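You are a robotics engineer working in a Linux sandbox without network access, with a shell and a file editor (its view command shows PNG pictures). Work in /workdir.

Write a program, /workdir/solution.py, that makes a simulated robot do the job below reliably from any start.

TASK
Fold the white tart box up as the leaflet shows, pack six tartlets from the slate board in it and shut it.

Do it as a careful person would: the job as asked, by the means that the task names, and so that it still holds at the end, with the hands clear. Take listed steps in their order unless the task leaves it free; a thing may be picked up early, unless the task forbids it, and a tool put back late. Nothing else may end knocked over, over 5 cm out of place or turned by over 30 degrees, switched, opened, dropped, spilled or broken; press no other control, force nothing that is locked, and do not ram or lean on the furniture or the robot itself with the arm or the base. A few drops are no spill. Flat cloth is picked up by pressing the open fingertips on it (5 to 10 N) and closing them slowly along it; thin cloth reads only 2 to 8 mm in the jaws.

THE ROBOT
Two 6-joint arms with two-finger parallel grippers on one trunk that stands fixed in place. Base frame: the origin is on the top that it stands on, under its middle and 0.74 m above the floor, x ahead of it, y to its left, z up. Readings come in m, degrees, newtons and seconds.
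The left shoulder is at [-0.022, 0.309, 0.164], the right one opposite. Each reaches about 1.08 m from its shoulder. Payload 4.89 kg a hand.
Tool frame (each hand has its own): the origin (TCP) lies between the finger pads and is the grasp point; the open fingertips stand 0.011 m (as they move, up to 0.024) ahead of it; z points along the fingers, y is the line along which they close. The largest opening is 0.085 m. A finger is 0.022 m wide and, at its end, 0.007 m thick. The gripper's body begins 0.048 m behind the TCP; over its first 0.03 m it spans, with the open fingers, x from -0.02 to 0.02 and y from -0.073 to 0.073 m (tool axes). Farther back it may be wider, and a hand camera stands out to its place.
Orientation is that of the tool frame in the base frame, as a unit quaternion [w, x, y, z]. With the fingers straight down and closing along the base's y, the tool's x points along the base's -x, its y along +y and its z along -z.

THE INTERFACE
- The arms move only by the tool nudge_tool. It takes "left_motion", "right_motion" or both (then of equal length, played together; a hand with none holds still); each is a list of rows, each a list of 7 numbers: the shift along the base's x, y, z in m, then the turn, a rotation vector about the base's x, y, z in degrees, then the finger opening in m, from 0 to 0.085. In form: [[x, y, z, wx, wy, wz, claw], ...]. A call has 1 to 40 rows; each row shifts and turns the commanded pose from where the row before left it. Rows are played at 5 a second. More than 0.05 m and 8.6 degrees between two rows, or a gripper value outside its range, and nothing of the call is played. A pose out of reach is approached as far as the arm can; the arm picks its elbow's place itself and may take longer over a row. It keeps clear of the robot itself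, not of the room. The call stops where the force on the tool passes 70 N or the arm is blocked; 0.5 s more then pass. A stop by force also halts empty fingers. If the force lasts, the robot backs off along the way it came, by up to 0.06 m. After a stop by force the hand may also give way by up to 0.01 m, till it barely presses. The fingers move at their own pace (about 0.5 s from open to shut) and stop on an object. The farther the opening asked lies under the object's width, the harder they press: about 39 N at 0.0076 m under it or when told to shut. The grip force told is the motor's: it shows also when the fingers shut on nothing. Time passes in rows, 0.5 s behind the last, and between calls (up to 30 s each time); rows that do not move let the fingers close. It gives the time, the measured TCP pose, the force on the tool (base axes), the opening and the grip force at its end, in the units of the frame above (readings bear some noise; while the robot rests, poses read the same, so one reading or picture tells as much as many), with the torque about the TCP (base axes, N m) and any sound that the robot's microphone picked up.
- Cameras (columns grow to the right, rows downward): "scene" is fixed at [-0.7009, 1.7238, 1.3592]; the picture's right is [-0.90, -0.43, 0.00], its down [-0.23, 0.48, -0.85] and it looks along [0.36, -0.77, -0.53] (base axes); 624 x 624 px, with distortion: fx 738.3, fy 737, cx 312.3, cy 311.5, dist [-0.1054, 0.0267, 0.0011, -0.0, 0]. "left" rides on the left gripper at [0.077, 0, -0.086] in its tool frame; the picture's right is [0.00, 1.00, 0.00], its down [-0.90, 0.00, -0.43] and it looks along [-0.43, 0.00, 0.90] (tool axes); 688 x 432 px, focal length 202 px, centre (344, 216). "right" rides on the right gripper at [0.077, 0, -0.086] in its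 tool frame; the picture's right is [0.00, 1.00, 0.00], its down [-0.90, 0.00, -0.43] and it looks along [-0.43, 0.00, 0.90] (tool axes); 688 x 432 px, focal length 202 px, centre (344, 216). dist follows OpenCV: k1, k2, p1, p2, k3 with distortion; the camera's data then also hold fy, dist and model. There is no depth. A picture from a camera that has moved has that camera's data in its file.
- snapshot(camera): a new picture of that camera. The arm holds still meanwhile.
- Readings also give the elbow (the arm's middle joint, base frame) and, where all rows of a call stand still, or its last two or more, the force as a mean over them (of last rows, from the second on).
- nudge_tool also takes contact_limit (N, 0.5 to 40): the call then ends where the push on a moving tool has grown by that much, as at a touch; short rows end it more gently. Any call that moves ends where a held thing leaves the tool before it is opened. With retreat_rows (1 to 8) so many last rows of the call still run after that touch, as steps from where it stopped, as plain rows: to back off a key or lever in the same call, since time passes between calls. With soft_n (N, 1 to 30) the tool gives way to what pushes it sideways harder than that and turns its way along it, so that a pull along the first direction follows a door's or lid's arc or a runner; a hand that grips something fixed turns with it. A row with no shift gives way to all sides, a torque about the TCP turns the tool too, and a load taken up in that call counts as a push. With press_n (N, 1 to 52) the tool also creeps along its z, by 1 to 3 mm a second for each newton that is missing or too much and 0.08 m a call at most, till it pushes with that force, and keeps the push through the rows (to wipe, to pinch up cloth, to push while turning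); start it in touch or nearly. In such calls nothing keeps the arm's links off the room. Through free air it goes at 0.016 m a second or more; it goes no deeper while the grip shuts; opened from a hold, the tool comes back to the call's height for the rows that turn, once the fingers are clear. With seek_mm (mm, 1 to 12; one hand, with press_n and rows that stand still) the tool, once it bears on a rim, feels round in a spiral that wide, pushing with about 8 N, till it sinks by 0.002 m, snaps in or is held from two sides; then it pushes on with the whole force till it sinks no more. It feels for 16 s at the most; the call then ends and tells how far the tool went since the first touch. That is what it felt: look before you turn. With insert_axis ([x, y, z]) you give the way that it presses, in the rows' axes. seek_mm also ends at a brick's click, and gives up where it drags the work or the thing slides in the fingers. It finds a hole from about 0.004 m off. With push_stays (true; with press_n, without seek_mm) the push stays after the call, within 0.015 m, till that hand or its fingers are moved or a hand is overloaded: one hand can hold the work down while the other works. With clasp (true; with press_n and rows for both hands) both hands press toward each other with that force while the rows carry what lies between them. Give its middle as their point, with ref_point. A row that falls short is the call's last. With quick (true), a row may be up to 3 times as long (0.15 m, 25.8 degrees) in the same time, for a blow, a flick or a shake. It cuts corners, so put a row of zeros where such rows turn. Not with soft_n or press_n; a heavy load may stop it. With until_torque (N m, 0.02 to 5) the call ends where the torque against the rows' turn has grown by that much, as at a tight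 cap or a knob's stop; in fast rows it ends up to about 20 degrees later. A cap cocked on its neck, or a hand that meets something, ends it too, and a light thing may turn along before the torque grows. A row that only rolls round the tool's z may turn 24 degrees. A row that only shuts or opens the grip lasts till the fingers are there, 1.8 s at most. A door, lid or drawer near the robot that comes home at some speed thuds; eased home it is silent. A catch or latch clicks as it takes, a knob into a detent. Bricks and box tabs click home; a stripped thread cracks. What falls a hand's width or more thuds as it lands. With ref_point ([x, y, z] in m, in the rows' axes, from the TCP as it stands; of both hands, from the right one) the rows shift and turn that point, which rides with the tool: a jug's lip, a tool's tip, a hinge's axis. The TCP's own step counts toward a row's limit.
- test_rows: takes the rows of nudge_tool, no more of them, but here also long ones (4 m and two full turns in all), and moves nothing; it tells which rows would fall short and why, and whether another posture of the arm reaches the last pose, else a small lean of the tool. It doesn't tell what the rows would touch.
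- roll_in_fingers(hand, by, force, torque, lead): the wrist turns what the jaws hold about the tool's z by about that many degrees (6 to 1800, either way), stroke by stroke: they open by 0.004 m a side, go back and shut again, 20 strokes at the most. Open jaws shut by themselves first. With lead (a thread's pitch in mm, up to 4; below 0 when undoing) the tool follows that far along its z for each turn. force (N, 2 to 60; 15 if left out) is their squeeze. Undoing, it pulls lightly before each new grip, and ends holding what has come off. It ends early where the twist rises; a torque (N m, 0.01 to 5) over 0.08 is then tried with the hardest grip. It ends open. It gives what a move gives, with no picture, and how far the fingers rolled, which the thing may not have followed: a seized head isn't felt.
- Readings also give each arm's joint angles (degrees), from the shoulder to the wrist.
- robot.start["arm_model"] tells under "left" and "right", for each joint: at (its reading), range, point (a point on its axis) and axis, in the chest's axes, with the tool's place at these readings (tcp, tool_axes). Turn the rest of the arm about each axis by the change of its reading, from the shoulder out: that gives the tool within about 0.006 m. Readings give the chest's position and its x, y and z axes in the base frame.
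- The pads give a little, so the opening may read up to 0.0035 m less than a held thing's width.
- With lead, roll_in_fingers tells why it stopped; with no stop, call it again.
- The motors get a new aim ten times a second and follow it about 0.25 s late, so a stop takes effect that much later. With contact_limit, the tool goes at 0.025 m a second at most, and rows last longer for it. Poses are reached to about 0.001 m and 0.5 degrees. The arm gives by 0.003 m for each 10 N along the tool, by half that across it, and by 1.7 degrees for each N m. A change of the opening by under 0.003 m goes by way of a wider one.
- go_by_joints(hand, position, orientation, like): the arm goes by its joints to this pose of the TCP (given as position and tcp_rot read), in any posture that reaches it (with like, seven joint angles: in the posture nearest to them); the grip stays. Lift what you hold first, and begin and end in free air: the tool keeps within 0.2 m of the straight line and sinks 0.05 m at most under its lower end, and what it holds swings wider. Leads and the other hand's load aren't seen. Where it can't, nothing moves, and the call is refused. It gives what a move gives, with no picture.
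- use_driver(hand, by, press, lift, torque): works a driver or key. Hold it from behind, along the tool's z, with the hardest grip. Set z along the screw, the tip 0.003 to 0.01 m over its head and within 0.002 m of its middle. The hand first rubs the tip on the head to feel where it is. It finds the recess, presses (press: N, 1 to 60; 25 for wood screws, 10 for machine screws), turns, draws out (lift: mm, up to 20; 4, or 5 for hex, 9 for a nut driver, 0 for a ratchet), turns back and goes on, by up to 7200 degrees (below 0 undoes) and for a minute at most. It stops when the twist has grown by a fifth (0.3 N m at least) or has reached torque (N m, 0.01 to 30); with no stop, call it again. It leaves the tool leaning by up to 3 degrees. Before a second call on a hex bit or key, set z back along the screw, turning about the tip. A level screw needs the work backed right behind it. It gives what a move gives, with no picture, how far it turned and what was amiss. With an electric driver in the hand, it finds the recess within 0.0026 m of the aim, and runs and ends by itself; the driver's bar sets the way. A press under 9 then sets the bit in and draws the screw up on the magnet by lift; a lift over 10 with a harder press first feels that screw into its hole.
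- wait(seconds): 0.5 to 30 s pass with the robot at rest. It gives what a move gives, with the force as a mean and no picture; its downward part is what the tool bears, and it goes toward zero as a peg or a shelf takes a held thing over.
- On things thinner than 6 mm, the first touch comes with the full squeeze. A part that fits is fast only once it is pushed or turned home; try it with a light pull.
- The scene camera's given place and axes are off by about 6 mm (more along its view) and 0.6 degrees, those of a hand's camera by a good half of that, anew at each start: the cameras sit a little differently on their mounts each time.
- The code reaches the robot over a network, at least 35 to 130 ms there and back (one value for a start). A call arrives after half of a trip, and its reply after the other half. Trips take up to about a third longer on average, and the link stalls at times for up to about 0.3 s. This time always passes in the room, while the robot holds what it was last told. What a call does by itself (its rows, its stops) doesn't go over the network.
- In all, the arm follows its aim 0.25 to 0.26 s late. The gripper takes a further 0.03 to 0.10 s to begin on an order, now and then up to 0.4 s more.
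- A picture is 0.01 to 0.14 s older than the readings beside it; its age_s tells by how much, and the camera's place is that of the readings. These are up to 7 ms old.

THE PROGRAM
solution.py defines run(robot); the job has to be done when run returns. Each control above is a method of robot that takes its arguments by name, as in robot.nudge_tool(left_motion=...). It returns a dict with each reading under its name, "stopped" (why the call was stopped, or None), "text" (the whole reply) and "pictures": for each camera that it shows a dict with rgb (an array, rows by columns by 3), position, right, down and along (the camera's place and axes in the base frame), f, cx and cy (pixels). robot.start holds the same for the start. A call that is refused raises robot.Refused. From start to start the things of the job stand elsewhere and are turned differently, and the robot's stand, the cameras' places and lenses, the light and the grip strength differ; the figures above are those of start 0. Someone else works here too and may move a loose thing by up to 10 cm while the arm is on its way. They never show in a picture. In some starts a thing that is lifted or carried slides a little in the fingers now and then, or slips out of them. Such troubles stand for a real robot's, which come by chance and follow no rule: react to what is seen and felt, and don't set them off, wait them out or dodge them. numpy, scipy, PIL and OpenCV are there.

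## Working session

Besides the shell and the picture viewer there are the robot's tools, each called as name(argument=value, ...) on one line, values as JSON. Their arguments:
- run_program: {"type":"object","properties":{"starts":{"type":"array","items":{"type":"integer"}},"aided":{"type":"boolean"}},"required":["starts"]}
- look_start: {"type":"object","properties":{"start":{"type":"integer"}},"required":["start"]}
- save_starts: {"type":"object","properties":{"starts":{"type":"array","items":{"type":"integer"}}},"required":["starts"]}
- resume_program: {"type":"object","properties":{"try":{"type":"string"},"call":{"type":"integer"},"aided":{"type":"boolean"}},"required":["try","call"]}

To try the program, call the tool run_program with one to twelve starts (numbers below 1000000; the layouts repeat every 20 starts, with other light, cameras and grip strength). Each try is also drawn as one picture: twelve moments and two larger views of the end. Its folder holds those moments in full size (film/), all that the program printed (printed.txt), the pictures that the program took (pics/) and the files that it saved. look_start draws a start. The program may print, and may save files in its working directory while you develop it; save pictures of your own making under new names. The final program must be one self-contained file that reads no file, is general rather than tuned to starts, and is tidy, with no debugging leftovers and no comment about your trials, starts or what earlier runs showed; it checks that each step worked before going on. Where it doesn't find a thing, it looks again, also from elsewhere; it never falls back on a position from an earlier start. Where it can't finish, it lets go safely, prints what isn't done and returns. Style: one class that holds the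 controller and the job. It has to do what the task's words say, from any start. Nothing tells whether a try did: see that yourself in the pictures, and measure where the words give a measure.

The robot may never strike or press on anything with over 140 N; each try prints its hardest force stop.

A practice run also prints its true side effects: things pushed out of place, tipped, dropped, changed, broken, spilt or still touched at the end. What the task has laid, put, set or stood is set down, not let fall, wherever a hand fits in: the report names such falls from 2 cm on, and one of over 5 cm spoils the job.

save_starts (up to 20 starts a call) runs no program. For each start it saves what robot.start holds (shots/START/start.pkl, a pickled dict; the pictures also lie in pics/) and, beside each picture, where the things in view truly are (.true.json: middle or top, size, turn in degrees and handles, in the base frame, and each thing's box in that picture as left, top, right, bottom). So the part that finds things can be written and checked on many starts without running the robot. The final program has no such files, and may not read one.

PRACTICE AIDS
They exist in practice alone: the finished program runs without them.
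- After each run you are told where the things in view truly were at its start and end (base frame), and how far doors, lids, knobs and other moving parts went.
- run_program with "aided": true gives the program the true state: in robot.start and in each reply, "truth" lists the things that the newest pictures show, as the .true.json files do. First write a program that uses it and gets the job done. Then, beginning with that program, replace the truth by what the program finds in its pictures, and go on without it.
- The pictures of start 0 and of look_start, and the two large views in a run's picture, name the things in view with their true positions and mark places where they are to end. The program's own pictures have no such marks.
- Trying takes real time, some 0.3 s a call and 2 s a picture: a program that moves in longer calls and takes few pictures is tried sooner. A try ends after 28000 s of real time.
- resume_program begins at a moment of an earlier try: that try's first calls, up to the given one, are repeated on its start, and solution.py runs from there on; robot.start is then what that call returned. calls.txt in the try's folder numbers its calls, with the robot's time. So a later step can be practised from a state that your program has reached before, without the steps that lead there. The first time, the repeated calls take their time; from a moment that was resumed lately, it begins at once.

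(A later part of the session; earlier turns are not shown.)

```bash
cd /workdir; cat src/4_lid.py src/5_job.py; cat dev/harness.py dev/ed.py dev/lg.sh dev/build.py
```

```text
    # ----- Back wall, lid, wings and flap -----

    def wall_pose(self, hand, opening=0, height=14, tilt=0):
        """Fingers astride the front wall, with the box tilted about that wall's foot."""
        along, lean, roll = WALL_GRIP[hand]
        axes = turn((1, 0, 0), tilt)
        return self.at(axes @ [0, 4.8, height] + [along, -83, 0],
                       *lean_and_roll(axes @ attitude([0, 0, 0, *lean, roll]), roll), opening)

    def take_wall(self, hand, height=14):
        self.travel(hand, self.wall_pose(hand, 30, 70), 110)
        self.locate()
        self.move(hand, self.wall_pose(hand, 30, 60), self.wall_pose(hand, 30, height), step=12, rest=1)
        self.grip(hand, 0)
        self.check(7 < self.opening(hand) < 12, "the fingers miss the front wall")

    def leave_wall(self, hand):
        self.grip(hand, 28, rest=1)
        self.move(hand, self.wall_pose(hand, 28, 84), step=15)

    def carry(self, hand, *stations):
        path = []
        for station in stations:
            for self.box in np.linspace(self.box, station, 3)[1:]:
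                path.append(self.wall_pose(hand))
        self.move(hand, *path, step=10, turn_step=2, rest=2)

    def panel_pose(self, panel, folds, point, lean, roll, opening, finger=0, twist=0):
        """Fingers that reach along a panel from the flap's end and close across it, at a point of the flat blank."""
        axes, shift = panel_frames({**self.folds, **folds})[panel]
        c, s = cs(lean)
        along, across = np.array([-s, -c, 0]), -UP if abs(roll) < 90 else UP
        tool = axes @ turn((0, 1, 0), twist) @ np.column_stack([np.cross(across, along), across, along])
        return self.at(axes @ np.array(point, float) + shift, *lean_and_roll(tool, roll), opening, finger)

    def slot_pose(self, side, tilt, back, lid, lean, along=215, opening=10, out=0):
        """Fingers that take a flat wing loosely between them from its side."""
        point = side * (np.interp(lean, [15, 60], [124, 113]) + out), along, HALF_CARD
        return self.panel_pose(named(side, "wing"), {"base": tilt, "back": back, "lid": lid}, point,
                               side * lean, 0 if side > 0 else -180, opening)

    def wing_pose(self, side, angle, opening=0, out=0):
        name = named(side, "wing")
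        return self.panel_pose(name, {name: angle}, (126 * side, 241 + out, HALF_CARD), 18 * side,
                               0 if side > 0 else -180, opening)

    def raise_lid(self):
        """Tilts the box to get at a wing, swings the lid up by it, and leaves each hand holding a wing."""
        side = 1 if self.mirrored else -1
        hand, other = (FAR, NEAR) if self.mirrored else (NEAR, FAR)
        self.lift(NEAR, 100)
        self.take_wall(FAR)
        self.carry(FAR, (155, 130, 4), (157, 75, 2))
        if self.mirrored:
            self.leave_wall(FAR)
            self.travel(FAR, np.array([330, -120, 250, 0, 0, 90, 60.0]))
            self.take_wall(NEAR)
        self.carry(other, LID_START[self.mirrored])
        self.move(other, *[self.wall_pose(other, tilt=tilt) for tilt in (7, 14, 21, 28)], turn_step=4, rest=2)
        first = 28, -17, -10, 90
        beside = self.slot_pose(side, *first, opening=60, out=46)
        self.travel(hand, np.array([380 if self.mirrored else 20, 140, 300, 0, 0, beside[5], 60]), 300)
        self.move(hand, raised(beside, 80), beside, rest=1)
        self.settle(hand)
        self.move(hand, self.slot_pose(side, *first, opening=60), step=12, rest=1)
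        self.grip(hand, 10, rest=1)
        path = (21, -4, -3, 90), (14, 8, 4, 88), (7, 18, 8, 85), (0, 28, 10, 80), (0, 45, 10, 70)
        self.play({hand: [self.slot_pose(side, *point) for point in path],
                   other: [self.wall_pose(other, tilt=point[0]) for point in path]}, step=10, turn_step=5)
        paths = {hand: [], other: []}
        for self.box, point in zip(np.linspace(self.box, LID_STATION[self.mirrored], 5)[1:],
                                   ((56, 10, 58, 222), (67, 10, 45, 229), (75, 10, 30, 235), (82, 10, 15, 241))):
            paths[hand].append(self.slot_pose(side, 0, *point))
            paths[other].append(self.wall_pose(other))
        self.play(paths, step=10, turn_step=5)
        self.folds.update(back=75, lid=10)
        self.move(hand, self.wing_pose(side, 0, 10), self.wing_pose(side, 0), step=8, rest=2)
        self.check(1.5 < self.opening(hand) < 6, "the lid has not come up")
        self.leave_wall(other)
        self.travel(other, self.wing_pose(-side, 0, 50, 60), 250)
        self.move(other, self.wing_pose(-side, 0, 50), step=12, rest=1)
        self.grip(other, 0)
        self.check(1.5 < self.opening(other) < 6, "the fingers miss the second wing")
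        self.box = np.array(LID_STATION[False], float)
        self.play({FAR: [self.wing_pose(1, 0)], NEAR: [self.wing_pose(-1, 0)]}, step=2, turn_step=0.5, rest=1)

    def pinch_pose(self, side, angle, wider=0, out=0):
        """One fingertip's corner on the outside of a wing that stands at an angle, the other behind the lid."""
        deep = (side < 0) * np.clip((angle - 125) / 45, 0, 1)
        lean, twist = 32 + 18 * deep, np.interp(angle, [120, 140, 170], [28, 25, 0])
        (c, s), (c_twist, s_twist) = cs(angle), cs(twist)
        across, inward = np.array([s_twist, c_twist]), np.array([-c_twist, s_twist])
        radius = np.interp(angle, [105, 135, 170], [29, 33, 35]) + 15 * deep
        corner = min(radius, 35.5) * np.array([c, s]) + HALF_CARD * np.array([s, -c]) + max(radius - 35.5, 0) * inward
        opening = (corner[1] + HALF_CARD + np.interp(angle, [38, 75, 95], [10, 5, 0])) / c_twist
        middle = corner - across * opening / 2 - inward * 11 * cs(lean)[0]
        point = side * (103 + middle[0] + 0.3 * out), 240 - 18 * deep + out, HALF_CARD + middle[1]
        return self.panel_pose("lid", {}, point, side * lean, 0 if side > 0 else -180, max(opening + wider, 0),
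                               twist=side * twist)

    def fold_wing(self, side):
        """Turns the held wing in, then pinches it flat on the lid so that its crease keeps the bend."""
        hand = FAR if side > 0 else NEAR
        self.move(hand, *[self.wing_pose(side, angle) for angle in np.linspace(0, 114, 16)[1:]], rest=2)
        self.move(hand, *[self.wing_pose(side, angle) for angle in (100, 86, 72, 58)], rest=1)
        self.grip(hand, 24, rest=1)
        self.move(hand, self.wing_pose(side, 58, 24, 80), self.pinch_pose(side, 38, 4, 80), step=20, rest=1)
        self.move(hand, self.pinch_pose(side, 38, 4), step=12, rest=1)
        for angles in ((50, 62, 75, 85, 95), (105, 120), (135, 150, 160, 170)):
            self.move(hand, *[self.pinch_pose(side, angle) for angle in angles], step=3, turn_step=3, rest=2)
        self.move(hand, self.pinch_pose(side, 176, -10), rest=8)
        self.check(6 < self.opening(hand) < 12, "a wing does not fold")
        self.folds[named(side, "wing")] = 170

    def flap_pose(self, angle, opening=0, out=0, lean=-10):
        return self.panel_pose("flap", {"flap": angle}, (55, 294 + out, HALF_CARD), lean, 180, opening)

    def fold_wings(self):
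        self.fold_wing(1)
        self.move(FAR, *[self.pinch_pose(1, angle) for angle in (170, 150, 135, 120, 105, 90)],
                  self.pinch_pose(1, 72, 6), step=5, turn_step=5, rest=1)
        self.move(FAR, self.pinch_pose(1, 72, 6, 90), step=20)
        self.folds["right wing"] = 96
        self.travel(FAR, self.flap_pose(0, 44, 45, 18), 290)
        self.move(FAR, self.flap_pose(0, 44, 0, 18), step=12, rest=1)
        self.grip(FAR, 0)
        self.check(1.5 < self.opening(FAR) < 6, "the fingers miss the flap")
        self.fold_wing(-1)

    def fold_flap(self):
        """Leans the lid back a little, to make room for the hand, and creases the flap."""
        self.folds.update(back=64, lid=6)
        self.play({NEAR: [self.pinch_pose(-1, 176, -10)], FAR: [self.flap_pose(0, 0, 0, 18)]}, step=6, turn_step=3)
        self.move(FAR, self.flap_pose(0, 16, 0, 18), self.flap_pose(0, 16), self.flap_pose(0), rest=2)
        self.move(FAR, *[self.flap_pose(angle) for angle in np.linspace(0, 105, 15)[1:]], rest=4)
        self.check(1.5 < self.opening(FAR) < 6, "the flap has left the fingers")
        self.move(FAR, *[self.flap_pose(angle) for angle in np.linspace(105, 54, 8)[1:]], rest=1)
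        self.grip(FAR, 24)
        self.move(FAR, self.flap_pose(54, 24, 50), step=15)
        self.folds["flap"] = 54

    # ----- Packing -----

    @staticmethod
    def tart_pose(place, height, roll, tilt, opening):
        return hand_pose([*place, height + abs(tilt) / 9], tilt * np.array(cs(roll)), roll, opening)

    @staticmethod
    def pick_plan(place):
        """Roll and tilt at which the far hand reaches a place, clear of its own shoulder and of the mast."""
        def merit(plan):
            roll, tilt = plan
            axis = np.array(cs(roll)) * cs(tilt)[1]
            room = min(np.linalg.norm(place + 266 * axis - FAR_FOOT) - 280,
                       *(np.linalg.norm(place + length * axis) - 100 for length in (120, 266)), 0)
            return 3 * room - tilt - 0.02 * abs(roll - 30)

        return max(((roll, tilt) for roll in range(-40, 181, 10) for tilt in range(0, 31, 3)), key=merit)

    def pack_one(self, place, slot, spare):
        goal, set_roll, set_tilt = slot
        roll, tilt = self.pick_plan(place)
        self.travel(FAR, self.tart_pose(place, 60, roll, tilt, 66), 130)
        place = min(self.find_tartlets(), key=lambda found: np.linalg.norm(found - place))
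        self.move(FAR, self.tart_pose(place, 50, roll, tilt, 66), self.tart_pose(place, 18, roll, tilt, 66), step=8, rest=1)
        self.grip(FAR, 43, rest=3)
        if tilt - set_tilt > 9:
            new_roll, new_tilt = self.pick_plan(spare)
            self.move(FAR, self.tart_pose(place, 50, roll, tilt, 43), self.tart_pose(spare, 50, new_roll, tilt, 43),
                      self.tart_pose(spare, 24, new_roll, tilt, 43), step=20, carrying=True)
            self.move(FAR, self.tart_pose(spare, 17, new_roll, tilt, 43), step=3, rest=1)
            place, roll = spare, new_roll
            self.move(FAR, self.tart_pose(place, 17, roll, tilt, 60), self.tart_pose(place, 18, roll, new_tilt, 60), turn_step=6)
            tilt = new_tilt
            self.grip(FAR, 43, rest=3)
        goal, gate = (self.box[:2] + spin(point, self.box[2]) for point in (goal, (20, -110)))
        set_roll += self.box[2]
        self.move(FAR, self.tart_pose(place, 80, roll, tilt, 43), self.tart_pose(gate, 80, set_roll, set_tilt, 43),
                  *[self.tart_pose(goal, height, set_roll, set_tilt, 43) for height in (75, 16)], step=25, rest=1, carrying=True)
        self.move(FAR, self.tart_pose(goal, 9, set_roll, set_tilt, 43), step=3, rest=2)
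        self.grip(FAR, 56, rest=1)
        self.move(FAR, self.tart_pose(goal, 70, set_roll, set_tilt, 56), self.tart_pose(gate, 90, set_roll, set_tilt, 56), step=20)

    def pack(self):
        spare = None
        for slot in PLACES:
            self.travel(FAR, np.array([175, -90, 170, 0, 0, 180, 66.0]), 280 if spare is None else 130)
            self.locate()
            place = min(self.find_tartlets(), key=lambda found: (self.pick_plan(found)[1], -found[1]))
            spare = place if spare is None else spare
            self.pack_one(place, slot, spare)

    # ----- Shutting -----

    def backrest_pose(self, opening, out=0):
        """The near hand with its rear finger behind the lid."""
        return self.panel_pose("lid", {}, (-66 - 0.77 * out, 222 + 0.64 * out, 0), -50, -180, opening, -1)

    def lid_pose(self, back, lid, lean, opening=75, behind=0, beyond=0):
        """The far hand with its rear fingertip on the outside of the lid, near the flap."""
        axes, shift = panel_frames({"back": back, "lid": lid})["lid"]
        c, s = cs(max(90 - lean, back + lid))
        reach = beyond - np.interp(lid, [40, 60], [24, 32])
        tip = axes @ [35, 280, 0] + shift + reach * np.array([0, c, s]) + behind * np.array([0, s, -c])
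        return self.at(tip, (0, lean), 180, opening, -1)

    def tuck_pose(self, lid, flap, radius, lean):
        """The far hand with its front fingertip on the flap and its rear one on the lid."""
        axes, shift = panel_frames({"back": 90, "lid": lid, "flap": flap})["flap"]
        c, s = cs(flap)
        opening = (radius * s + HALF_CARD * (1 - c)) / cs(90 - lid - lean)[1]
        return self.at(axes @ [35, 280 + radius, 0] + shift, (0, lean), 180, opening, 1)

    def shut(self):
        self.take_wall(FAR, 26)
        self.move(NEAR, self.backrest_pose(30), self.backrest_pose(64), step=2, rest=2)
        self.folds["left wing"] = 103
        self.leave_wall(FAR)
        self.locate()
        self.travel(FAR, self.lid_pose(64, 6, -5, behind=12, beyond=65), 280)
        self.move(FAR, self.lid_pose(64, 6, -5, behind=12), step=12)
        self.move(FAR, self.lid_pose(64, 6, -15, behind=3), self.lid_pose(70, 8, -25), step=5, turn_step=5, rest=1)
        self.grip(NEAR, 85, rest=1)
        self.move(NEAR, self.backrest_pose(85, 100), raised(self.backrest_pose(85, 100), 40), step=20)
        self.move(FAR, *[self.lid_pose(*point) for point in (
            (78, 12, -38), (84, 18, -42), (87, 30, -42), (89, 40, -38), (89, 50, -33), (89, 65, -28))],
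            step=8, turn_step=4, rest=2)
        self.folds.update(back=90, lid=62)
        self.travel(NEAR, self.at((-30, 108, 15), (0, 0), -90), 200)
        self.locate()
        self.move(NEAR, self.at((-30, 94, 15), (0, 0), -90), step=4, rest=2)
        self.move(FAR, self.lid_pose(90, 65, -10, 72), self.lid_pose(90, 65, 5, 66), step=6, turn_step=6, rest=1)
        for path in (((65, 35, 28, 5), (65, 54, 26, 2), (65, 80, 23, -3)), ((67, 100, 21, -8), (69, 120, 20, -14)),
                     ((71, 135, 20, -20),), ((78, 132, 19, -22), (82, 125, 17, -22))):
            self.move(FAR, *[self.tuck_pose(*point) for point in path], step=3, turn_step=3, rest=2)
        self.move(FAR, self.lid_pose(90, 82, -20, 50), self.lid_pose(90, 83, 10, 50), step=3, turn_step=5, rest=2)
        self.move(FAR, self.lid_pose(90, 88, 10, 50), self.lid_pose(90, 91, 10, 50), step=3, rest=3)
        self.play({FAR: [self.shifted(FAR, dz=20), self.shifted(FAR, dz=120)],
                   NEAR: [self.shifted(NEAR, dy=15), self.shifted(NEAR, dy=15, dz=120)]}, step=10, rest=2)
        self.folds.update(back=89, flap=88)
        self.confirm("lid", 92, 87, 97)

    # ----- The job -----

    def survey(self):
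        """Finds the blank and sets up the work frame."""
        self.play({hand: [np.array([*self.aim[hand][:2], 370, 0, 0, 0, 0])] for hand in HANDS})
        self.play({NEAR: [np.array([290, 190, 360, 0, 0, -90, 0.0])], FAR: [np.array([290, -190, 360, 0, 0, 90, 0.0])]}, rest=1)
        self.find_blank()
        self.play({NEAR: [NEAR_PARK], FAR: [np.array([170, 130, 250, 0, 0, 90, 0.0])]}, rest=1)
        self.locate(reach=25)

    def learn_cameras(self):
        """Looks at the flat blank from three sides with each hand, to learn how the cameras sit."""
        views = []
        for hand, places in ((FAR, ((150, 120, 190, 90), (150, 140, 220, 0), (110, 130, 220, 180))),
                             (NEAR, ((200, 150, 200, -90), (110, 140, 220, -180), (150, 150, 220, 0)))):
            if hand == NEAR:
                self.travel(FAR, np.array([200, -120, 220, 0, 0, 90, 0.0]))
            for x, y, z, roll in places:
                self.move(hand, np.array([x, y, z, 0, 0, roll, 0.0]), rest=2)
                views.append(self.view(hand))
        self.calibrate(views)
        self.travel(NEAR, np.array([240, 190, 200, 0, 0, 0, 0.0]))

    def steps(self):
        return [
            ("finding the blank", self.survey),
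            ("placing the blank", lambda: self.drag_blank(self.station(103, 195, 0)[:2])),
            ("measuring the blank", self.learn_cameras),
            ("folding up the first side", lambda: self.fold_side(1)),
            ("folding up the second side", lambda: self.fold_side(-1)),
            ("folding in the first ear", lambda: self.fold_ear(-1, 1)),
            ("folding in the second ear", lambda: self.fold_ear(1, 1)),
            ("folding in the third ear", lambda: self.fold_ear(-1, -1)),
            ("folding in the fourth ear", lambda: self.fold_ear(1, -1)),
            ("rolling the front wall", self.fold_front),
            ("raising the back wall and lid", self.raise_lid),
            ("folding in the wings", self.fold_wings),
            ("folding in the flap", self.fold_flap),
            ("packing the tartlets", self.pack),
            ("shutting the box", self.shut),
        ]


WALL_GRIP = {FAR: (45, (10, 0), 180), NEAR: (-58, (-6, 0), -180)}
LID_START = {False: (157, 28, 0), True: (221, 61, -21)}
LID_STATION = {False: (160, 46, 0), True: (167, 42, -2)}
import sys; sys.path.insert(0,'/workdir/dev')
import build,pickle,inspect,traceback,time,numpy as np
from lib import SHORT
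job=build.load(); NEAR,FAR=job.NEAR,job.FAR; spin=job.spin
SH={'FW':'front','WT':'top','IW':'inner','BW':'back','LID':'lid','FL':'flap','RS':'right side','LS':'left side','RF':'right front ear','LF':'left front ear','RB':'right back ear','LB':'left back ear','RW':'right wing','LW':'left wing'}
PIV={'RS':(106.5,0),'LS':(-106.5,0),'FW':(0,-81.5),'BW':(0,81.5)}
def r1(x): return np.round(x,1).tolist()
class Logged(job.TartBoxJob):
    """Logs every call against the truth."""
    def __init__(s,robot):
        super().__init__(robot); s.n=0; s.out=open('calls.log','w',buffering=1); s.truth=robot.start.get('truth',[]); s.shots=[]; s.last={}; s.tbox=None; s.marks={}
    def say(s,*a): print(*a,file=s.out)
    def parts(s):
        o={}
        for t in s.truth:
            if 'now' in t:
                k=SHORT.get(t['name'][15:],t['name'])
                if s.mirrored and k in('RS','LS','RF','LF','RB','LB','LW','RW'): k={'R':'L','L':'R'}[k[0]]+k[1]
                o[k]=t
        return o
    def truebox(s):
        b=[t for t in s.truth if t['name']=='white tart box']
        if not b: return None
        b=b[0]; c=np.array(b['centre'][:2])*1000*s.mirror[:2]; yaw=(360-b['yaw'])%360-180 if s.mirrored else b['yaw']
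        P=s.parts(); A=[(0,0)];Bq=[c]
        for k,v in PIV.items():
            if k in P: A.append(v);Bq.append(np.array(P[k]['pivot'][:2])*1000*s.mirror[:2])
        A=np.array([spin(a,yaw) for a in A]);Bq=np.array(Bq); a=A-A.mean(0);q=Bq-Bq.mean(0)
        d=np.degrees((a[:,0]*q[:,1]-a[:,1]*q[:,0]).sum()/((a*a).sum()+50**2)); s.tilt=b['tilt']
        return np.array([*(Bq.mean(0)-spin(A.mean(0),d)),yaw+d])
    def changes(s):
        out=[]
        for k,t in s.parts().items():
            if abs(t['now']-s.last.get(k,0))>=1.5: out.append(f"{k}={t['now']:.0f}"); s.last[k]=t['now']
        b=s.truebox()
        if b is not None and (s.tbox is None or np.abs(b-s.tbox).max()>0.9): out.append(f'box{r1(b)}'+(f't{s.tilt}' if s.tilt else '')); s.tbox=b
        return ' '.join(out)
    def where(s):
        fr=[f for f in inspect.stack(0) if f.filename=='job.py' and f.function not in('move','play','<lambda>','send','<listcomp>','run','work')]
        return '<'.join(f.function for f in fr[:2])+(f':{fr[0].lineno}' if fr else '')
    def send(s,poses,options):
        h0=len(s.heard); super().send(poses,options); s.n+=1; s.truth=s.reply.get('truth',[]); txt=''
        for h,part in poses.items():
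            p=s.measured(h); tip=p[:3]+job.attitude(p)@job.tip_offset(p[6],0); miss=np.linalg.norm(p[:3]-part[-1][:3])
            txt+=f" {h[0]}{np.round([*spin(tip[:2]-s.box[:2],-s.box[2]),tip[2]]).astype(int).tolist()} F{np.round(s.force(h)).astype(int).tolist()} w{p[6]:.1f}"+(f' miss{miss:.0f}' if miss>4 else '')
        st=s.reply['stopped']; ex=[l[:150] for l in s.reply['text'].split('\n') if l and not l.startswith(('left','right','time_s','chest','head pan','stopped in','stops so'))]
        s.say(s.n,s.where(),txt.replace(', ',','),s.changes(),('!! '+st[17:90]) if st else '',*ex)
    def settle(s,h):
        m=s.miss(h); t=s.reply['time_s']; n=s.n; super().settle(h); s.n+=1
        if s.n>n+1 or s.reply['time_s']==t or s.miss(h)>1 or s.reply['time_s']>t+2.5 or s.reply['stopped']: s.say(s.n,s.where(),f'SETTLE {m:.1f}->{s.miss(h):.1f} dt{s.reply["time_s"]-t:.1f}',s.reply['stopped'])
    def shot(s,hand,kind):
        r=s.robot.snapshot(camera=s.arm[hand]); s.n+=1; s.truth=r.get('truth',[]); pic=r['pictures'][s.arm[hand]]
        s.shots.append(dict(n=s.n,kind=kind,where=s.where(),hand=hand,arm=s.arm[hand],mirrored=s.mirrored,cam={k:v for k,v in pic.items() if k!='rgb'},box=s.box.copy(),folds=dict(s.folds),tbox=s.truebox(),tilt=getattr(s,'tilt',0),
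            tfolds={SH[k]:t['now'] for k,t in s.parts().items()},tarts=s.truetarts(),poses={h:s.measured(h) for h in(NEAR,FAR)},joints={h:s.reading(h,'joint angles') for h in(NEAR,FAR)}))
        return r
    def truetarts(s): return [np.array(t['centre'])*1000*s.mirror for t in s.truth if t['name']=='tartlet']
    def mark(s,name):
        pickle.dump({k:getattr(s,k) for k in s.KEEP if hasattr(s,k)},open(f'state_{s.n}.pkl','wb')); s.say(f'== {name} (from call {s.n}, {s.reply["time_s"]} s)')
    KEEP=('aim','box','folds','mounts','mirrored','n','last')
    def restore(s,path):
        d=pickle.load(open(path,'rb')); s.face(d['mirrored']); s.__dict__.update(d)
    def go(s,first=0,last=99):
        t0=time.time(); name=None
        try:
            for i,(name,step) in enumerate(s.steps()):
                if first<=i<=last: s.mark(f'{i} {name}'); step()
            print('done',end=' ')
        except Exception as e:
            s.say(traceback.format_exc()); print('FAILED',name,repr(e),'call',s.n,end=' ')
        pickle.dump(s.shots,open('shots.pkl','wb')); print(round(time.time()-t0),'s real')
class Aided(Logged):
    def view(s,hand): s.shot(hand,'calibrate')
    def calibrate(s,views): s.box=s.truebox()
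    def find_blank(s):
        for h in(NEAR,FAR): s.shot(h,'find')
        b=[x['tbox'] for x in s.shots if x['tbox'] is not None]; s.face(b[0][1]<0)
    def locate(s,reach=0,kind='locate'):
        for h in(NEAR,FAR): s.shot(h,kind)
        b=[x['tbox'] for x in s.shots[-2:] if x['tbox'] is not None]
        if b: s.say('   locate',r1(np.mean(b,0)),'was',r1(s.box)); s.box=np.mean(b,0)
    def confirm(s,name,expected,low,high):
        s.folds[name]=expected; s.locate(kind='confirm '+name); a=[x['tfolds'][name] for x in s.shots[-2:] if name in x['tfolds']]
        if a: s.folds[name]=a[0]; s.check(low<=a[0]<=high,f'{name} {a[0]}')
    def find_tartlets(s):
        s.shot(FAR,'tartlets'); return [t[:2] for t in s.truetarts() if t[1]<s.box[1]-90]
def sub(f,a,b):
    f='/workdir/'+f; t=open(f).read(); assert t.count(a)==1,(f,a,t.count(a)); open(f,'w').write(t.replace(a,b))
def func(f,name,text):
    """replace a method (with its decorators) by text"""
    import re
    f='/workdir/'+f; t=open(f).read(); m=re.search(r'(    @\w+\n)*    def '+name+r'\(.*?\n(?=\n    (def |@|# -----)|\n*\Z|\n\n\S)',t,re.S); assert m,name
    open(f,'w').write(t[:m.start()]+text.lstrip('\n')+t[m.end():])
#!/bin/bash
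# lg.sh run from to
awk "/$2/,/${3:-Traceback}/" /workdir/runs/$1/calls.log | cut -c1-${4:-140}
import glob
def source(): return ''.join(open(f).read() for f in sorted(glob.glob('/workdir/src/[0-9]_*.py')))
def load():
    import types,sys,linecache
    m=types.ModuleType('job'); src=source(); linecache.cache['job.py']=(len(src),None,src.splitlines(True),'job.py'); exec(compile(src,'job.py','exec'),m.__dict__); sys.modules['job']=m; return m
```

```bash
cd /workdir; ls runs | tail -30; ls runs/060_start1 runs/060_start1/film; tail -n 40 runs/060_start1/calls.log | cut -c1-260
```

```text
049_start13
050_start13
051_start13
052_start13
053_start1
053_start3
053_start5
053_start9
054_start18
054_start4
055_start1
055_start11
055_start14
055_start19
055_start3
055_start5
055_start7
055_start9
056_start1
057_start1
057_start19
057_start3
057_start5
057_start9
058_start1
058_start19
058_start5
058_start9
059_start1
060_start1
runs/060_start1:
calls.log
calls.txt
film
film.png
pics
printed.txt
shots.pkl
solution.py
state_214.pkl

runs/060_start1/film:
00_350s.png
01_369s.png
02_369s.png
03_390s.png
04_390s.png
05_411s.png
06_411s.png
07_433s.png
08_433s.png
09_457s.png
10_457s.png
11_465s.png
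   locate [131.6, 208.4, -1.2] was [130.2, 205.6, -0.2]
255 lift_front<fold_front:461  f[0,-146,20] F[0,0,0] w26.5  
256 grip<lift_front:214  f[0,-145,20] F[0,2,1] w2.8 IW=53 
257 lift_front<fold_front:464  f[0,-92,70] F[0,-3,-3] w2.8 IW=41 FW=69 box[132.2, 207.6, -0.8] 
258 lift_front<fold_front:465  f[1,-124,56] F[2,0,-2] w2.8 IW=46 FW=38 
259 grip<lift_front:214  f[1,-124,56] F[0,0,0] w25.9 FW=33 
260 lift_front<fold_front:467  f[1,-126,96] F[-1,0,0] w25.9  
261 roll_front<fold_front:481  f[1,-161,19] F[1,-1,0] w0.0  
   locate [132.4, 207.4, -0.9] was [131.6, 208.4, -1.2]
264 sweep<roll_front:475  f[1,-93,45] F[-2,-3,1] w0.0 IW=51 FW=87 RF=89 LF=89 
265 sweep<roll_front:475  f[0,-71,61] F[0,-1,1] w0.0 IW=65 WT=7 
266 sweep<roll_front:475  f[0,-68,55] F[0,-1,4] w0.0 IW=82 WT=9 
267 sweep<roll_front:475  f[0,-89,59] F[1,0,3] w45.7 IW=88 FW=76 RF=87 LF=87 
268 sweep<roll_front:475  f[0,-87,48] F[1,-1,3] w45.9 IW=92 
269 sweep<roll_front:475  f[0,-72,44] F[0,-1,4] w30.7 WT=11 IW=96 FW=85 RS=82 RF=89 LF=89 
270 sweep<roll_front:475  f[0,-65,13] F[0,0,21] w41.8 miss7 IW=114 FW=89 WT=33 RS=85 LS=85 
271 sweep<roll_front:475  f[0,-75,6] F[0,5,3] w16.1 IW=122 WT=47 RS=87 LS=87 !! (right hand): the held thing left the tool; the commanded pose is now the
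272 sweep<roll_front:475  f[0,-75,6] F[1,0,2] w16.1  
273 sweep<roll_front:475  f[0,-79,5] F[-1,3,0] w9.3 WT=57 
274 lock_front<fold_front:498  f[1,-79,5] F[0,4,-2] w22.8 IW=120 WT=50 
275 lock_front<fold_front:499  f[1,-77,59] F[0,0,1] w0.0 IW=78 WT=28 RS=84 FW=56 RF=87 LF=84 LS=85 
276 lock_front<fold_front:501  f[2,-74,47] F[-2,4,12] w0.0 miss6 IW=92 WT=31 RS=90 RF=89 LF=87 LS=90 
277 lock_front<fold_front:501  f[2,-74,47] F[0,-1,28] w0.0 miss11  
278 lock_front<fold_front:502  f[0,-77,60] F[-1,0,0] w0.0 IW=77 RS=84 WT=28 FW=54 RF=87 LF=84 LS=85 
279 lift<fold_front:233  f[-1,-77,110] F[-1,0,0] w0.0 IW=71 WT=26 FW=52 box[132.4, 206.6, -0.9] 
   locate [132.4, 206.6, -0.9] was [132.4, 207.4, -0.9]
Traceback (most recent call last):
  File "/workdir/dev/harness.py", line 66, in go
    if first<=i<=last: s.mark(f'{i} {name}'); step()
                                              ~~~~^^
  File "job.py", line 516, in fold_front
    self.confirm("front", 90, 84, 96)
    ~~~~~~~~~~~~^^^^^^^^^^^^^^^^^^^^^
  File "/workdir/dev/harness.py", line 83, in confirm
    if a: s.folds[name]=a[0]; s.check(low<=a[0]<=high,f'{name} {a[0]}')
                              ~~~~~~~^^^^^^^^^^^^^^^^^^^^^^^^^^^^^^^^^^
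  File "job.py", line 266, in check
    raise RuntimeError(complaint)
RuntimeError: front 51.9
```

```bash
cd /workdir; grep -l "click" runs/*/printed.txt runs/*/calls.log 2>/dev/null | head -30; grep -n "def " dev/ops.py
```

```text
runs/039_start13/printed.txt
3:def arc(out,hinge,along,r,deg,under=0):
8:    def travel(s,hand,goal,height=150):
12:    def drag_to(s,goal,uv=(30,-30),lean=(5,-8)):
20:    def edge(s,point,out,lean,roll):
24:    def catch_edge(s,hand,P,R,out,k,want=10):
37:    def fold_side(s,sg,top=140):
40:        def P(r,deg,lam,dz=0,under=0): return s.edge(arc(out,106.5+off,v,r,deg,under)+[0,0,dz],out,(sg*lam,0),roll)
49:    def slide(s,hand,goal,tip,lean,roll):
57:    def ear_pose(s,sg,end,deg,leans,roll,z=14,back_off=False):
67:    def fold_ear(s,hand,sg,end,leans,roll,z=14,top=165):
69:        def P(deg,dz=0,b=False): return s.ear_pose(sg,end,deg,leans,roll,z,b)+[0,0,dz,0,0,0,0]
74:    def park_near(s): s.travel(NEAR,np.array([30,190,380,0,0,-90,0.]),200)
75:    def lift(s,hand,dz=60): s.move(hand,s.shifted(hand,dz=dz),step=15); s.settle(hand)
76:    def stand_back(s,roll=None):
78:    def raise_front(s,u=0):
80:        def P(r,deg,lam,dz=0,under=0): return s.edge(arc(out,81.5+off,u,r,deg,under)+[0,0,dz],out,(0,-lam),90)
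88:    def roll_front(s,u=0):
90:        def T(v,z,lam=0,outer=None): return s.at((u,v,z),(0,-lam),180,0 if outer is None else (v-outer)/cs(lam)[0],-1)
91:        def go(*path,step=3): s.move(FAR,*[T(*p) for p in path],step=step,rest=2); s.tell(f'{path[-1]}',FAR,-1,k)
95:    def lock_roll(s,u=0):
102:    def wall_grip(s,tilt=0,w=0,up=0):
105:    def in_panel(s,panel,angles,point,lean,roll,opening,finger=0,twist=0):
110:    def carry(s,hand,goals):
115:    def side_grip(s,sg,tilt,BW,LID,psi,w,v=215,out=0):
118:    def raise_lid(s,sg,station):
135:    def wing_grip(s,sg,deg,w=0,up=0):
138:    def pinch_pose(s,sg,deg,more=0,up=0):
145:    def fold_wing(s,sg):
153:    def backrest(s,w=64,out=0,back=0):
155:    def flap_grip(s,FL,w=0,out=0,lean=-10):
157:    def fold_lid_flaps(s):
168:    def tart_pose(s,xy,z,bearing,w,tilt):
170:    def pick_plan(s,xy):
171:        def room(plan):
176:    def pack(s,xy,place,spot):
178:        def P(xy,z,b,tilt,w): return s.tart_pose(xy,z+abs(tilt)/9,b,w,tilt)
179:        def grip(xy,b,tilt):
190:    def over_lid(s,BW,LID,ly,w,back=0,up=0,FL=55):
193:    def tuck_pose(s,LID,FL,r,ly):
196:    def shut(s):
```

```bash
cd /workdir; cat dev/model.py; cat dev/lib.py | head -140
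```

```text
from lib import *
RANGE=np.array([[-170,170],[-95,112],[2,164],[-66,273],[-170,170],[-175,175]],float)
MIR=np.diag([1.,-1,1])
def ik(side,p,R,flip=1):
    """side +1 left, -1 right. returns q (6, deg), key points dict or None"""
    if side<0: p=MIR@p; R=MIR@R@MIR
    b=np.array([0.06,0.42,0.164]); a=R[:,2]; w=p-0.242*a; d=w-b; rho=np.hypot(d[0],d[1])
    if rho<0.135: return None
    phi=np.arctan2(d[1],d[0])+np.arcsin(0.134/rho)
    f=np.array([np.cos(phi),np.sin(phi),0]); n=np.array([-f[1],f[0],0])
    e=np.cross(a,n)
    if np.linalg.norm(e)<1e-6: return None
    e=flip*unit(e); w1=w-0.1*e
    r,h=(w1-b)@f,w1[2]-b[2]; L=np.hypot(r,h)
    c3=(L*L-0.425**2-0.392**2)/(2*0.425*0.392)
    if abs(c3)>1: return None
    q3=np.arccos(c3); q2=np.arctan2(r,h)-np.arctan2(0.392*np.sin(q3),0.425+0.392*np.cos(q3))
    q4=np.degrees(q2+q3-np.arctan2(e@f,e[2]))+90; q4=(q4+76)%360-76
    q5=180-np.degrees(np.arctan2(a@np.cross(n,e),a@n)); q5=(q5+180)%360-180
    q6=np.degrees(np.arctan2(-R[:,0]@np.cross(-a,e),-R[:,0]@e))
    q=np.array([-np.degrees(phi),np.degrees(q2),np.degrees(q3),q4,q5,q6])
    S=b-0.138*n; E=S+0.425*(np.sin(q2)*f+np.cos(q2)*EZ)
    caps=[(b*[1,1,0]+[0,0,0.03],b+[0,0,0.02],0.07),(b,S-0.01*n,0.06),(S,E,0.055),(E-0.01*n,E+0.131*n,0.06),
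          (E+0.131*n,w1+0.127*n,0.042),(w1+0.145*n,w1,0.042),(w1-0.015*e,w,0.042),(w-0.015*a,p-0.11*a,0.04)]
    if side<0: caps=[(MIR@x,MIR@y,r) for x,y,r in caps]
    return q,caps
def handcaps(p,R,w):
    t=tipdepth(w); T=lambda x,y,z: p+R@np.array([x,y,z])
    out=[]
    ky=0.054+0.015*w/0.085; kz=-0.067-0.018*(w/0.085)**1.3
    for s in(1,-1):
        out+=[(T(0,s*(w/2+0.004),t-0.009),T(0,s*(w/2+0.006),t-0.04),0.0095),(T(0,s*(w/2+0.021),t-0.052),T(0,s*(ky-0.004),kz),0.013)]
    out+=[(T(0,0,-0.07),T(0,0,-0.1),0.03),(T(0.083,0,-0.1),T(0.04,0,-0.12),0.018),(T(-0.04,0,-0.095),T(-0.04,0,-0.115),0.018)]
    return out
def spheres(caps):
    P=[];Rr=[];I=[]
    for i,(x,y,r) in enumerate(caps):
        k=max(2,int(np.linalg.norm(y-x)/(0.7*r))+2)
        P.append(np.linspace(x,y,k));Rr+= [r]*k; I+=[i]*k
    return np.vstack(P),np.array(Rr),np.array(I)
def gap(A,B):
    D=np.linalg.norm(A[0][:,None]-B[0][None],axis=2)-A[1][:,None]-B[1][None]
    i,j=np.unravel_index(D.argmin(),D.shape); return D[i,j],A[2][i],B[2][j]
def mastgap(S):
    P,r,I=S; rr=np.hypot(P[:,0],P[:,1])
    g1=np.hypot(np.maximum(rr-0.06,0),np.maximum(P[:,2]-0.105,0))-r
    g2=np.hypot(P[:,0]+0.24*np.maximum(P[:,2]-0.1,0),P[:,1])-0.028-r
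    g=np.minimum(g1,g2); i=g.argmin(); return g[i],I[i]
def leafgap(S):
    P,r,I=S; G=[]
    for sg,x0,ymax in((1,0.284+0.1*np.clip(P[:,1]-0.134,-0.2,0.06),0.44),(-1,-0.072+0*P[:,1],0.24),(-1,-0.088+0*P[:,1],0.36)):
        n=unit([-0.91*sg,0,0.42]); d=P.copy(); d[:,0]-=x0; up=d@unit([0.42*sg,0,0.91]); side=np.maximum(P[:,1]-ymax,0)
        if LEAFSIDE*sg<0: continue
        G.append(np.sqrt(np.maximum(d@n,0)**2+np.maximum(up-0.29,0)**2+side**2)+np.minimum(d@n,0)*(up<0.29)*(side==0)-r)
    g=np.min(G,0); i=g.argmin(); return g[i],I[i]
LEAFSIDE=0
def margins(near=None,far=None):
    out={};SS={}
    for nm,s,pose in(('N',1,near),('F',-1,far)):
        if pose is None: continue
        res=ik(s,pose[0],pose[1])
        if res is None: out[nm]='NOIK'; continue
        q,caps=res; hc=handcaps(*pose[:3]); SS[nm]=spheres(caps+hc)
        own=gap(spheres(caps[5:]+hc),spheres(caps[:3])); m=mastgap(SS[nm]); l=leafgap(SS[nm])
        lim=np.minimum(q-RANGE[:,0],RANGE[:,1]-q)
        out[nm]=f"q{np.round(q).astype(int).tolist()}{'!' if lim.min()<3 else ''} own {own[0]*1e3:.0f}({own[1]+5},{own[2]}) mast {m[0]*1e3:.0f}({m[1]}) leaf {l[0]*1e3:.0f}({l[1]})"
    if len(SS)==2: g=gap(SS['N'],SS['F']); out['NF']=f"{g[0]*1e3:.0f}({g[1]},{g[2]})"
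    return ' '.join(f'{k}:{v}' for k,v in out.items())
def bp(c,yaw):
    B=rot(EZ,yaw); c=np.array([*c,0.])
    def wp(tip,R,w,f=0):
        Rw=B@R; return (c+B@(np.array(tip,float)/1000)-Rw@np.array([0,f*w/2,tipdepth(w)]),Rw,w)
    return wp
import numpy as np, pickle, json, time
from scipy.spatial.transform import Rotation as Rot
from PIL import Image
np.set_printoptions(precision=4, suppress=True, linewidth=160)

def unit(v):
    v=np.asarray(v,float); return v/np.linalg.norm(v)
def rot(axis,deg):
    return Rot.from_rotvec(unit(axis)*np.radians(deg)).as_matrix()
def frame(z,y):
    z=unit(z); y=np.asarray(y,float); y=unit(y-z*(y@z)); return np.column_stack([np.cross(y,z),y,z])
def frame_zx(z,x):
    z=unit(z); x=np.asarray(x,float); x=unit(x-z*(x@z)); return np.column_stack([x,np.cross(z,x),z])
def q2R(q): return Rot.from_quat([q[1],q[2],q[3],q[0]]).as_matrix()
def R2q(R):
    q=Rot.from_matrix(R).as_quat(); return [float(q[3]),float(q[0]),float(q[1]),float(q[2])]

class Dev:
    def __init__(s,robot):
        s.r=robot; s.last=robot.start; s.cmd={}; s.grip={}; s.n=0
        for h in('left','right'):
            s.cmd[h]=s.pose(h); s.grip[h]=min(0.085,max(0,s.last[h+'_grip_width']))
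    def pose(s,h):
        return np.array(s.last[h+'_position'],float), q2R(s.last[h+'_tcp_rot'])
    def show(s,tag=''):
        r=s.last
        print(f"[{tag}] t={r.get('time_s')} stopped={r.get('stopped')}")
        for h in('left','right'):
            if h+'_position' in r:
                print('   ',h,r[h+'_position'],'F',r.get(h+'_ft_force'),'w',r.get(h+'_grip_width'),'gf',r.get(h+'_gripper_force'),'q',r.get(h+'_joint angles'))
    def rows(s,h,wps,step=0.04,ang=7.5):
        p,R=s.cmd[h]; g=s.grip[h]; out=[]
        for wp in wps:
            p2,R2,g2=wp[:3]
            p2=p if p2 is None else np.asarray(p2,float); R2=R if R2 is None else R2; g2=g if g2 is None else g2
            w=np.degrees(Rot.from_matrix(R2@R.T).as_rotvec()); d=p2-p
            n=wp[3] if len(wp)>3 else 1
            n=max(n,int(np.ceil(np.linalg.norm(d)/step)),int(np.ceil(np.linalg.norm(w)/ang)))
            for k in range(n): out.append([*map(float,d/n),*map(float,w/n),float(g+(g2-g)*(k+1)/n)])
            p,R,g=p2,R2,g2
        return out,(p,R),g
    def move(s,h,wps,step=0.04,ang=7.5,**kw):
        rows,end,g=s.rows(h,wps,step,ang)
        for i in range(0,len(rows),40):
            s.last=s.r.nudge_tool(**{h+'_motion':rows[i:i+40]},**kw); s.n+=1
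            if s.last['stopped']:
                s.cmd[h]=s.pose(h); s.grip[h]=g; return s.last
        s.cmd[h]=end; s.grip[h]=g
        return s.last
    def joints(s,h,p,R,like=None):
        kw={} if like is None else {'like':[float(v) for v in like]}
        s.last=s.r.go_by_joints(hand=h,position=[float(v) for v in p],orientation=R2q(R),**kw); s.n+=1
        s.cmd[h]=s.pose(h); return s.last
    def snap(s,cam,name=None):
        r=s.r.snapshot(camera=cam); s.n+=1
        pic=r['pictures'][cam]
        if name:
            Image.fromarray(pic['rgb']).save(name+'.png')
            pickle.dump(r,open(name+'.pkl','wb'))
        return r

import cv2
def project(pic,P):
    d=np.asarray(P,float)-pic['position']
    x=d@pic['right'];y=d@pic['down'];z=d@pic['along']
    z=np.maximum(z,1e-4); x=x/z;y=y/z
    if 'dist' in pic:
        k1,k2,p1,p2,k3=pic['dist']; r2=x*x+y*y; k=1+k1*r2+k2*r2*r2+k3*r2**3
        x,y=x*k+2*p1*x*y+p2*(r2+2*x*x), y*k+p1*(r2+2*y*y)+2*p2*x*y
    return np.stack([pic['cx']+pic['f']*x,pic['cy']+pic.get('fy',pic['f'])*y],-1)
def ortho(pic,c,yaw,ur,vr,z=0.003,res=0.0005):
    u=np.arange(ur[0],ur[1],res); v=np.arange(vr[1],vr[0],-res)
    U,V=np.meshgrid(u,v); cy,sy=np.cos(np.radians(yaw)),np.sin(np.radians(yaw))
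    P=np.stack([c[0]+cy*U-sy*V,c[1]+sy*U+cy*V,np.full_like(U,z)],-1)
    m=project(pic,P).astype(np.float32)-0.5
    return cv2.remap(pic['rgb'],m[...,0],m[...,1],cv2.INTER_CUBIC)

SHORT={'right side':'RS','left side':'LS','right front ear':'RF','left front ear':'LF','right back ear':'RB','left back ear':'LB','front wall':'FW','wall top':'WT','inner wall':'IW','back wall':'BW','lid':'LID','lid flap':'FL','left lid wing':'LW','right lid wing':'RW'}
def tstr(r):
    o=[]
    for t in r.get('truth',[]):
        n=t['name']
        if n=='white tart box': o.insert(0,f"box{t['centre']} yaw{t['yaw']} tilt{t['tilt']}")
        elif 'now' in t: o.append(f"{SHORT.get(n[15:],n)}={t['now']:.0f}")
    return o[0]+' '+' '.join(sorted(o[1:])) if o else ''
def boxpose(r):
    b=[t for t in r['truth'] if t['name']=='white tart box'][0]
    return np.array([*b['centre'][:2],0.]), b['yaw']
def say(d,tag,h=None):
    r=d.last; s=f"[{tag}] t={r.get('time_s')}"
    if r.get('stopped'): s+=f" STOP({r['stopped'][:60]})"
    for hh in ([h] if h else ('left','right')):
        if hh+'_position' in r: s+=f" {hh[0]}:{r[hh+'_position']} F{r.get(hh+'_ft_force')} w{r.get(hh+'_grip_width')}"
    for k in r:
        if 'sound' in k or 'heard' in k or 'micro' in k: s+=f' {k}:{r[k]}'
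    print(s,'|',tstr(r))

def tipdepth(w): return float(np.interp(w,[0,0.02,0.04,0.06,0.085],[0.024,0.0242,0.0225,0.019,0.011]))

EU,EV,EZ=np.eye(3)
def lean(y,*tilts):
    """hand pointing down with its y along the given box direction, then its top leaned toward each (direction, deg)"""
    R=frame(-EZ,y)
    for dvec,deg in tilts: R=rot(np.cross(EZ,dvec),deg)@R
    return R
class BoxDev(Dev):
    def setbox(s,c=None,yaw=None):
        if c is None: c,yaw=boxpose(s.last)
        s.c=np.array([c[0],c[1],0.]); s.B=rot([0,0,1],yaw)
    def wp(s,tip,R,w,f=0,n=1):
        Rw=s.B@R
        return (s.c+s.B@(np.array(tip,float)/1000)-Rw@np.array([0,f*w/2,tipdepth(w)]),Rw,w,n)
    def tip(s,h,f=0):
        p,R=s.pose(h); w=s.last[h+'_grip_width']
        return np.round(s.B.T@(p+R@np.array([0,f*w/2,tipdepth(w)])-s.c)*1000,1)
    def tell(s,tag,h,f=0,keys=None):
        r=s.last; F=r.get(h+'_mean force',r.get(h+'_ft_force')); F=np.round(s.B.T@F,1)
        ts=tstr(r).split(); ang=[x for x in ts if '=' in x and (keys is None or x.split('=')[0] in keys)]
        extra=[l for l in r['text'].split('\n') if not l.startswith(('left','right','time_s','chest','head pan'))]
        b=[t for t in r['truth'] if t['name']=='white tart box'][0]
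        print(f"{s.n}:{tag}",s.tip(h,f),'F',F,'w',r[h+'_grip_width'],' '.join(ang),b['centre'],b['yaw'],b['tilt'],' | '.join(e[:70] for e in extra))
    def sync(s,h): s.cmd[h]=s.pose(h)
    def hold(s,h,uv,R,N=25):
        s.move(h,[s.wp((*uv,70),R,0),s.wp((*uv,10),R,0)])
        s.move(h,[s.wp((*uv,-5),R,0,n=8)],contact_limit=3)
        s.move(h,[(None,None,0,4)],press_n=N,push_stays=True,insert_axis=[0,0,-1]); s.sync(h)
STILL=(None,None,None,3)
def sheet(files,out='/tmp/a.png',cols=2,scale=1.0):
    ims=[Image.open(f).convert('RGB') for f in files]
    w=max(i.width for i in ims);h=max(i.height for i in ims)
    W=Image.new('RGB',(w*cols,h*((len(ims)+cols-1)//cols)))
    for i,im in enumerate(ims): W.paste(im,((i%cols)*w,(i//cols)*h))
    W.resize((int(W.width*scale),int(W.height*scale)),Image.LANCZOS).save(out)
```

```bash
cd /workdir; sed -n 78,101p dev/ops.py; cut -c1-200 runs/039_start13/printed.txt | head -50; grep -n click runs/0{3,4,5}*/calls.txt | head
```

```text
    def raise_front(s,u=0):
        out=np.array((0,-1)); off=0; k='FW WT IW RS LS RF LF'
        def P(r,deg,lam,dz=0,under=0): return s.edge(arc(out,81.5+off,u,r,deg,under)+[0,0,dz],out,(0,-lam),90)
        off,dz=s.catch_edge(FAR,P,93.5,out,k,12); r=85.3
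        s.move(FAR,P(r,0,2,dz),step=1.5,rest=1)
        s.move(FAR,*[P(rr,d,lam,dz) for rr,d,lam in((r,3,5),(r,6,9),(r-.5,9,13),(r-1,12,16),(83,15,18),(81,18,20),(78,22,20),(75,26,20))],step=1.5,rest=2); s.tell(f'pass1 off{off:.1f}',FAR,0,k)
        s.move(FAR,P(84,16,20),P(96,8,18),P(99,0,14,5),step=4); s.tell('back',FAR,0,k); off=(off-2)/2-1
        s.move(FAR,P(84,0,14,5),step=3,rest=2); s.tell('under',FAR,0,k)
        for path in(((81,7),(78.5,15)),((76.5,30),),((75,45),(75,60)),((76,75),(77,95))):
            s.move(FAR,*[P(rr,d,26) for rr,d in path],step=3,rest=2); s.tell(f'{path[-1]}',FAR,0,k)
    def roll_front(s,u=0):
        k='FW WT IW RS LS RF LF'
        def T(v,z,lam=0,outer=None): return s.at((u,v,z),(0,-lam),180,0 if outer is None else (v-outer)/cs(lam)[0],-1)
        def go(*path,step=3): s.move(FAR,*[T(*p) for p in path],step=step,rest=2); s.tell(f'{path[-1]}',FAR,-1,k)
        go((-98,75,18),step=5); go((-80,79,18),(-68,76,15),(-65,65,10),(-67,53,3),(-73,47,0),(-72,36,0))
        go((-64,47,0),(-58,53,0),step=5); go((-56,52,-5,-99)); go((-54,49,12,-97),(-52,44,12,-85)); go((-50,30,6,-83),(-46,16,0,-83),(-46,5,0,-83))
        go((-60,5,0,-83),(-68,5,0,-83),step=2); go((-74,5,0,-82),(-79,5,0,-79),step=2)
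    def lock_roll(s,u=0):
        k='FW WT IW RS LS RF LF'
        s.move(FAR,s.at((u,-79,6),(0,0),180,22),rest=1); s.tell('opened',FAR,0,k)
        s.move(FAR,s.at((u,-78,60),(0,0),180,20),s.at((u,-76,58),(0,0),180,0),step=10,rest=1); s.tell('above',FAR,0,k); s.need(FW=(85,95))
        for z in(42,36):
            s.move(FAR,s.at((u,-76,z),(0,0),180,0),step=3,rest=2); s.tell(f'press{z}',FAR,0,k)
        s.move(FAR,s.at((u,-76,60),(0,0),180,0),step=8,rest=1); s.tell('pressed',FAR,0,k); s.need(FW=(85,95))
1:(-98, 75, 18) [-1.9, -98.9, 74.6] F[0.1, -1.0, 0.0] w0.2 FW=74 WT=5 IW=21 RS=79 LS=80 RF=87 LF=86 [131.8, 206.2, -1.5] 
2:(-72, 36, 0) [-1.6, -68.4, 44.8] F[-0.6, 4.4, 20.3] w0.2 FW=86 WT=81 IW=41 RS=88 LS=88 RF=89 LF=89 [131.8, 206.0, -1.6] 
3:(-58, 53, 0) [-0.9, -58.5, 53.1] F[-0.8, -1.3, 2.6] w0.2 FW=89 WT=60 IW=26 RS=85 LS=86 RF=93 LF=93 [131.8, 205.8, -1.6] 
4:(-56, 52, -5, -99) [-1.9, -55.2, 53.5] F[-0.2, 0.3, 3.1] w44.3 FW=83 WT=63 IW=30 RS=84 LS=84 RF=88 LF=88 [131.8, 205.8, -1.6] 
5:(-52, 44, 12, -85) [-1.4, -52.5, 45.4] F[-0.2, -0.4, 3.6] w34.1 FW=88 WT=67 IW=35 RS=86 LS=86 RF=94 LF=93 [131.8, 205.8, -1.6] 
6:(-46, 5, 0, -83) [-1.2, -45.5, 5.4] F[0.2, -0.1, 2.9] w38.4 FW=89 WT=95 IW=42 RS=90 LS=90 RF=92 LF=92 [131.8, 205.8, -1.6] 
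7:(-68, 5, 0, -83) [-1.5, -64.4, 4.3] F[0.6, 2.9, 0.2] w19.8 FW=89 WT=81 IW=85 RS=88 LS=88 RF=90 LF=90 [131.8, 205.4, -1.3] 
8:(-79, 5, 0, -79) [-1.4, -74.7, 4.6] F[-0.6, -0.9, 0.1] w9.3 FW=90 WT=71 IW=109 RS=88 LS=88 RF=90 LF=90 [131.8, 205.4, -1.3] 
9:opened [-1.1, -78.7, 6.0] F[-0.4, -0.3, 0.1] w21.7 FW=90 WT=74 IW=105 RS=88 LS=88 RF=90 LF=90 [131.8, 205.4, -1.3] 
10:above [-1.2, -75.1, 58.0] F[0.0, -0.7, -0.9] w0.1 FW=90 WT=75 IW=104 RS=88 LS=88 RF=90 LF=90 [131.8, 205.4, -1.4] 
   .. 11 heard: click, click
11:press42 [-1.3, -74.3, 48.1] F[-1.0, -1.3, 14.0] w0.1 FW=90 WT=81 IW=98 RS=89 LS=89 RF=91 LF=91 [131.8, 205.2, -1.6] 
12:press36 [-1.5, -73.8, 47.0] F[-4.6, -0.3, 27.0] w0.1 FW=91 WT=90 IW=89 RS=89 LS=89 RF=90 LF=90 [131.8, 205.2, -1.6] 
13:pressed [-1.5, -76.3, 59.5] F[-0.4, 0.4, -0.7] w0.1 FW=89 WT=91 IW=88 RS=89 LS=89 RF=90 LF=90 [131.8, 205.2, -1.6] 
== locked at call 13
20:slid [44.0, -77.4, 14.4] F[2.2, 1.1, 0.0] w9.7 RS=89 [158.6, 29.9, -1.1] 
== Q at call 20
26:edge dz0.6 r186.0 [121.2, 274.4, 2.7] F[-0.8, 3.7, 6.4] w72.0 LID=0 RW=0 [158.6, 29.9, -1.1] 
27:pass1 10 [120.4, 269.0, 32.8] F[0.3, -0.3, 0.4] w70.7 LID=0 RW=0 [158.6, 29.9, -1.1] 
28:pass1 36 [120.2, 235.2, 107.3] F[-0.2, -0.5, 0.2] w70.7 LID=0 RW=0 [158.6, 29.9, -1.1] 
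29:back [120.7, 288.9, 8.7] F[-0.3, -0.7, 0.7] w80.0 LID=-0 RW=0 [158.6, 29.9, -1.1] 
30:under [118.1, 266.1, 14.5] F[-0.9, -0.7, -0.4] w80.0 LID=-0 RW=0 [158.6, 29.9, -1.1] 
31:45 [117.5, 214.6, 115.3] F[0.0, -0.2, -0.1] w60.5 LID=0 RW=0 [158.6, 29.9, -1.1] 
32:up [125.4, 66.6, 156.5] F[-0.4, 0.4, -0.2] w23.2 BW=0 [158.6, 29.8, -1.1] 
Traceback (most recent call last):
  File "solution.py", line 10, in run
    s.raise_lid(); s.mark('lid'); s.crease_lid(); s.mark('creased')
    ~~~~~~~~~~~^^
  File "/workdir/dev/ops.py", line 135, in raise_lid
    s.move(NEAR,*[P(a,d,ly,w,187) for a,d,ly,w in((55,22,12,50),(65,24,8,45),(75,26,4,40),(85,28,0,35))],s.in_panel('RW',dict(BW=89,LID=10),(124,241,0),15,0,24,1),step=8,rest=1); s.tell('up',NEAR,1,k)
                                                                                                                                                                                                        
  File "/workdir/dev/dv.py", line 48, in need
    if k in P and not a<=P[k]['now']<=b: savelog(); raise Trouble(f'{k} {P[k]["now"]}')
                                                    ^^^^^^^^^^^^^^^^^^^^^^^^^^^^^^^^^^^
core.Trouble: BW 0.4
```

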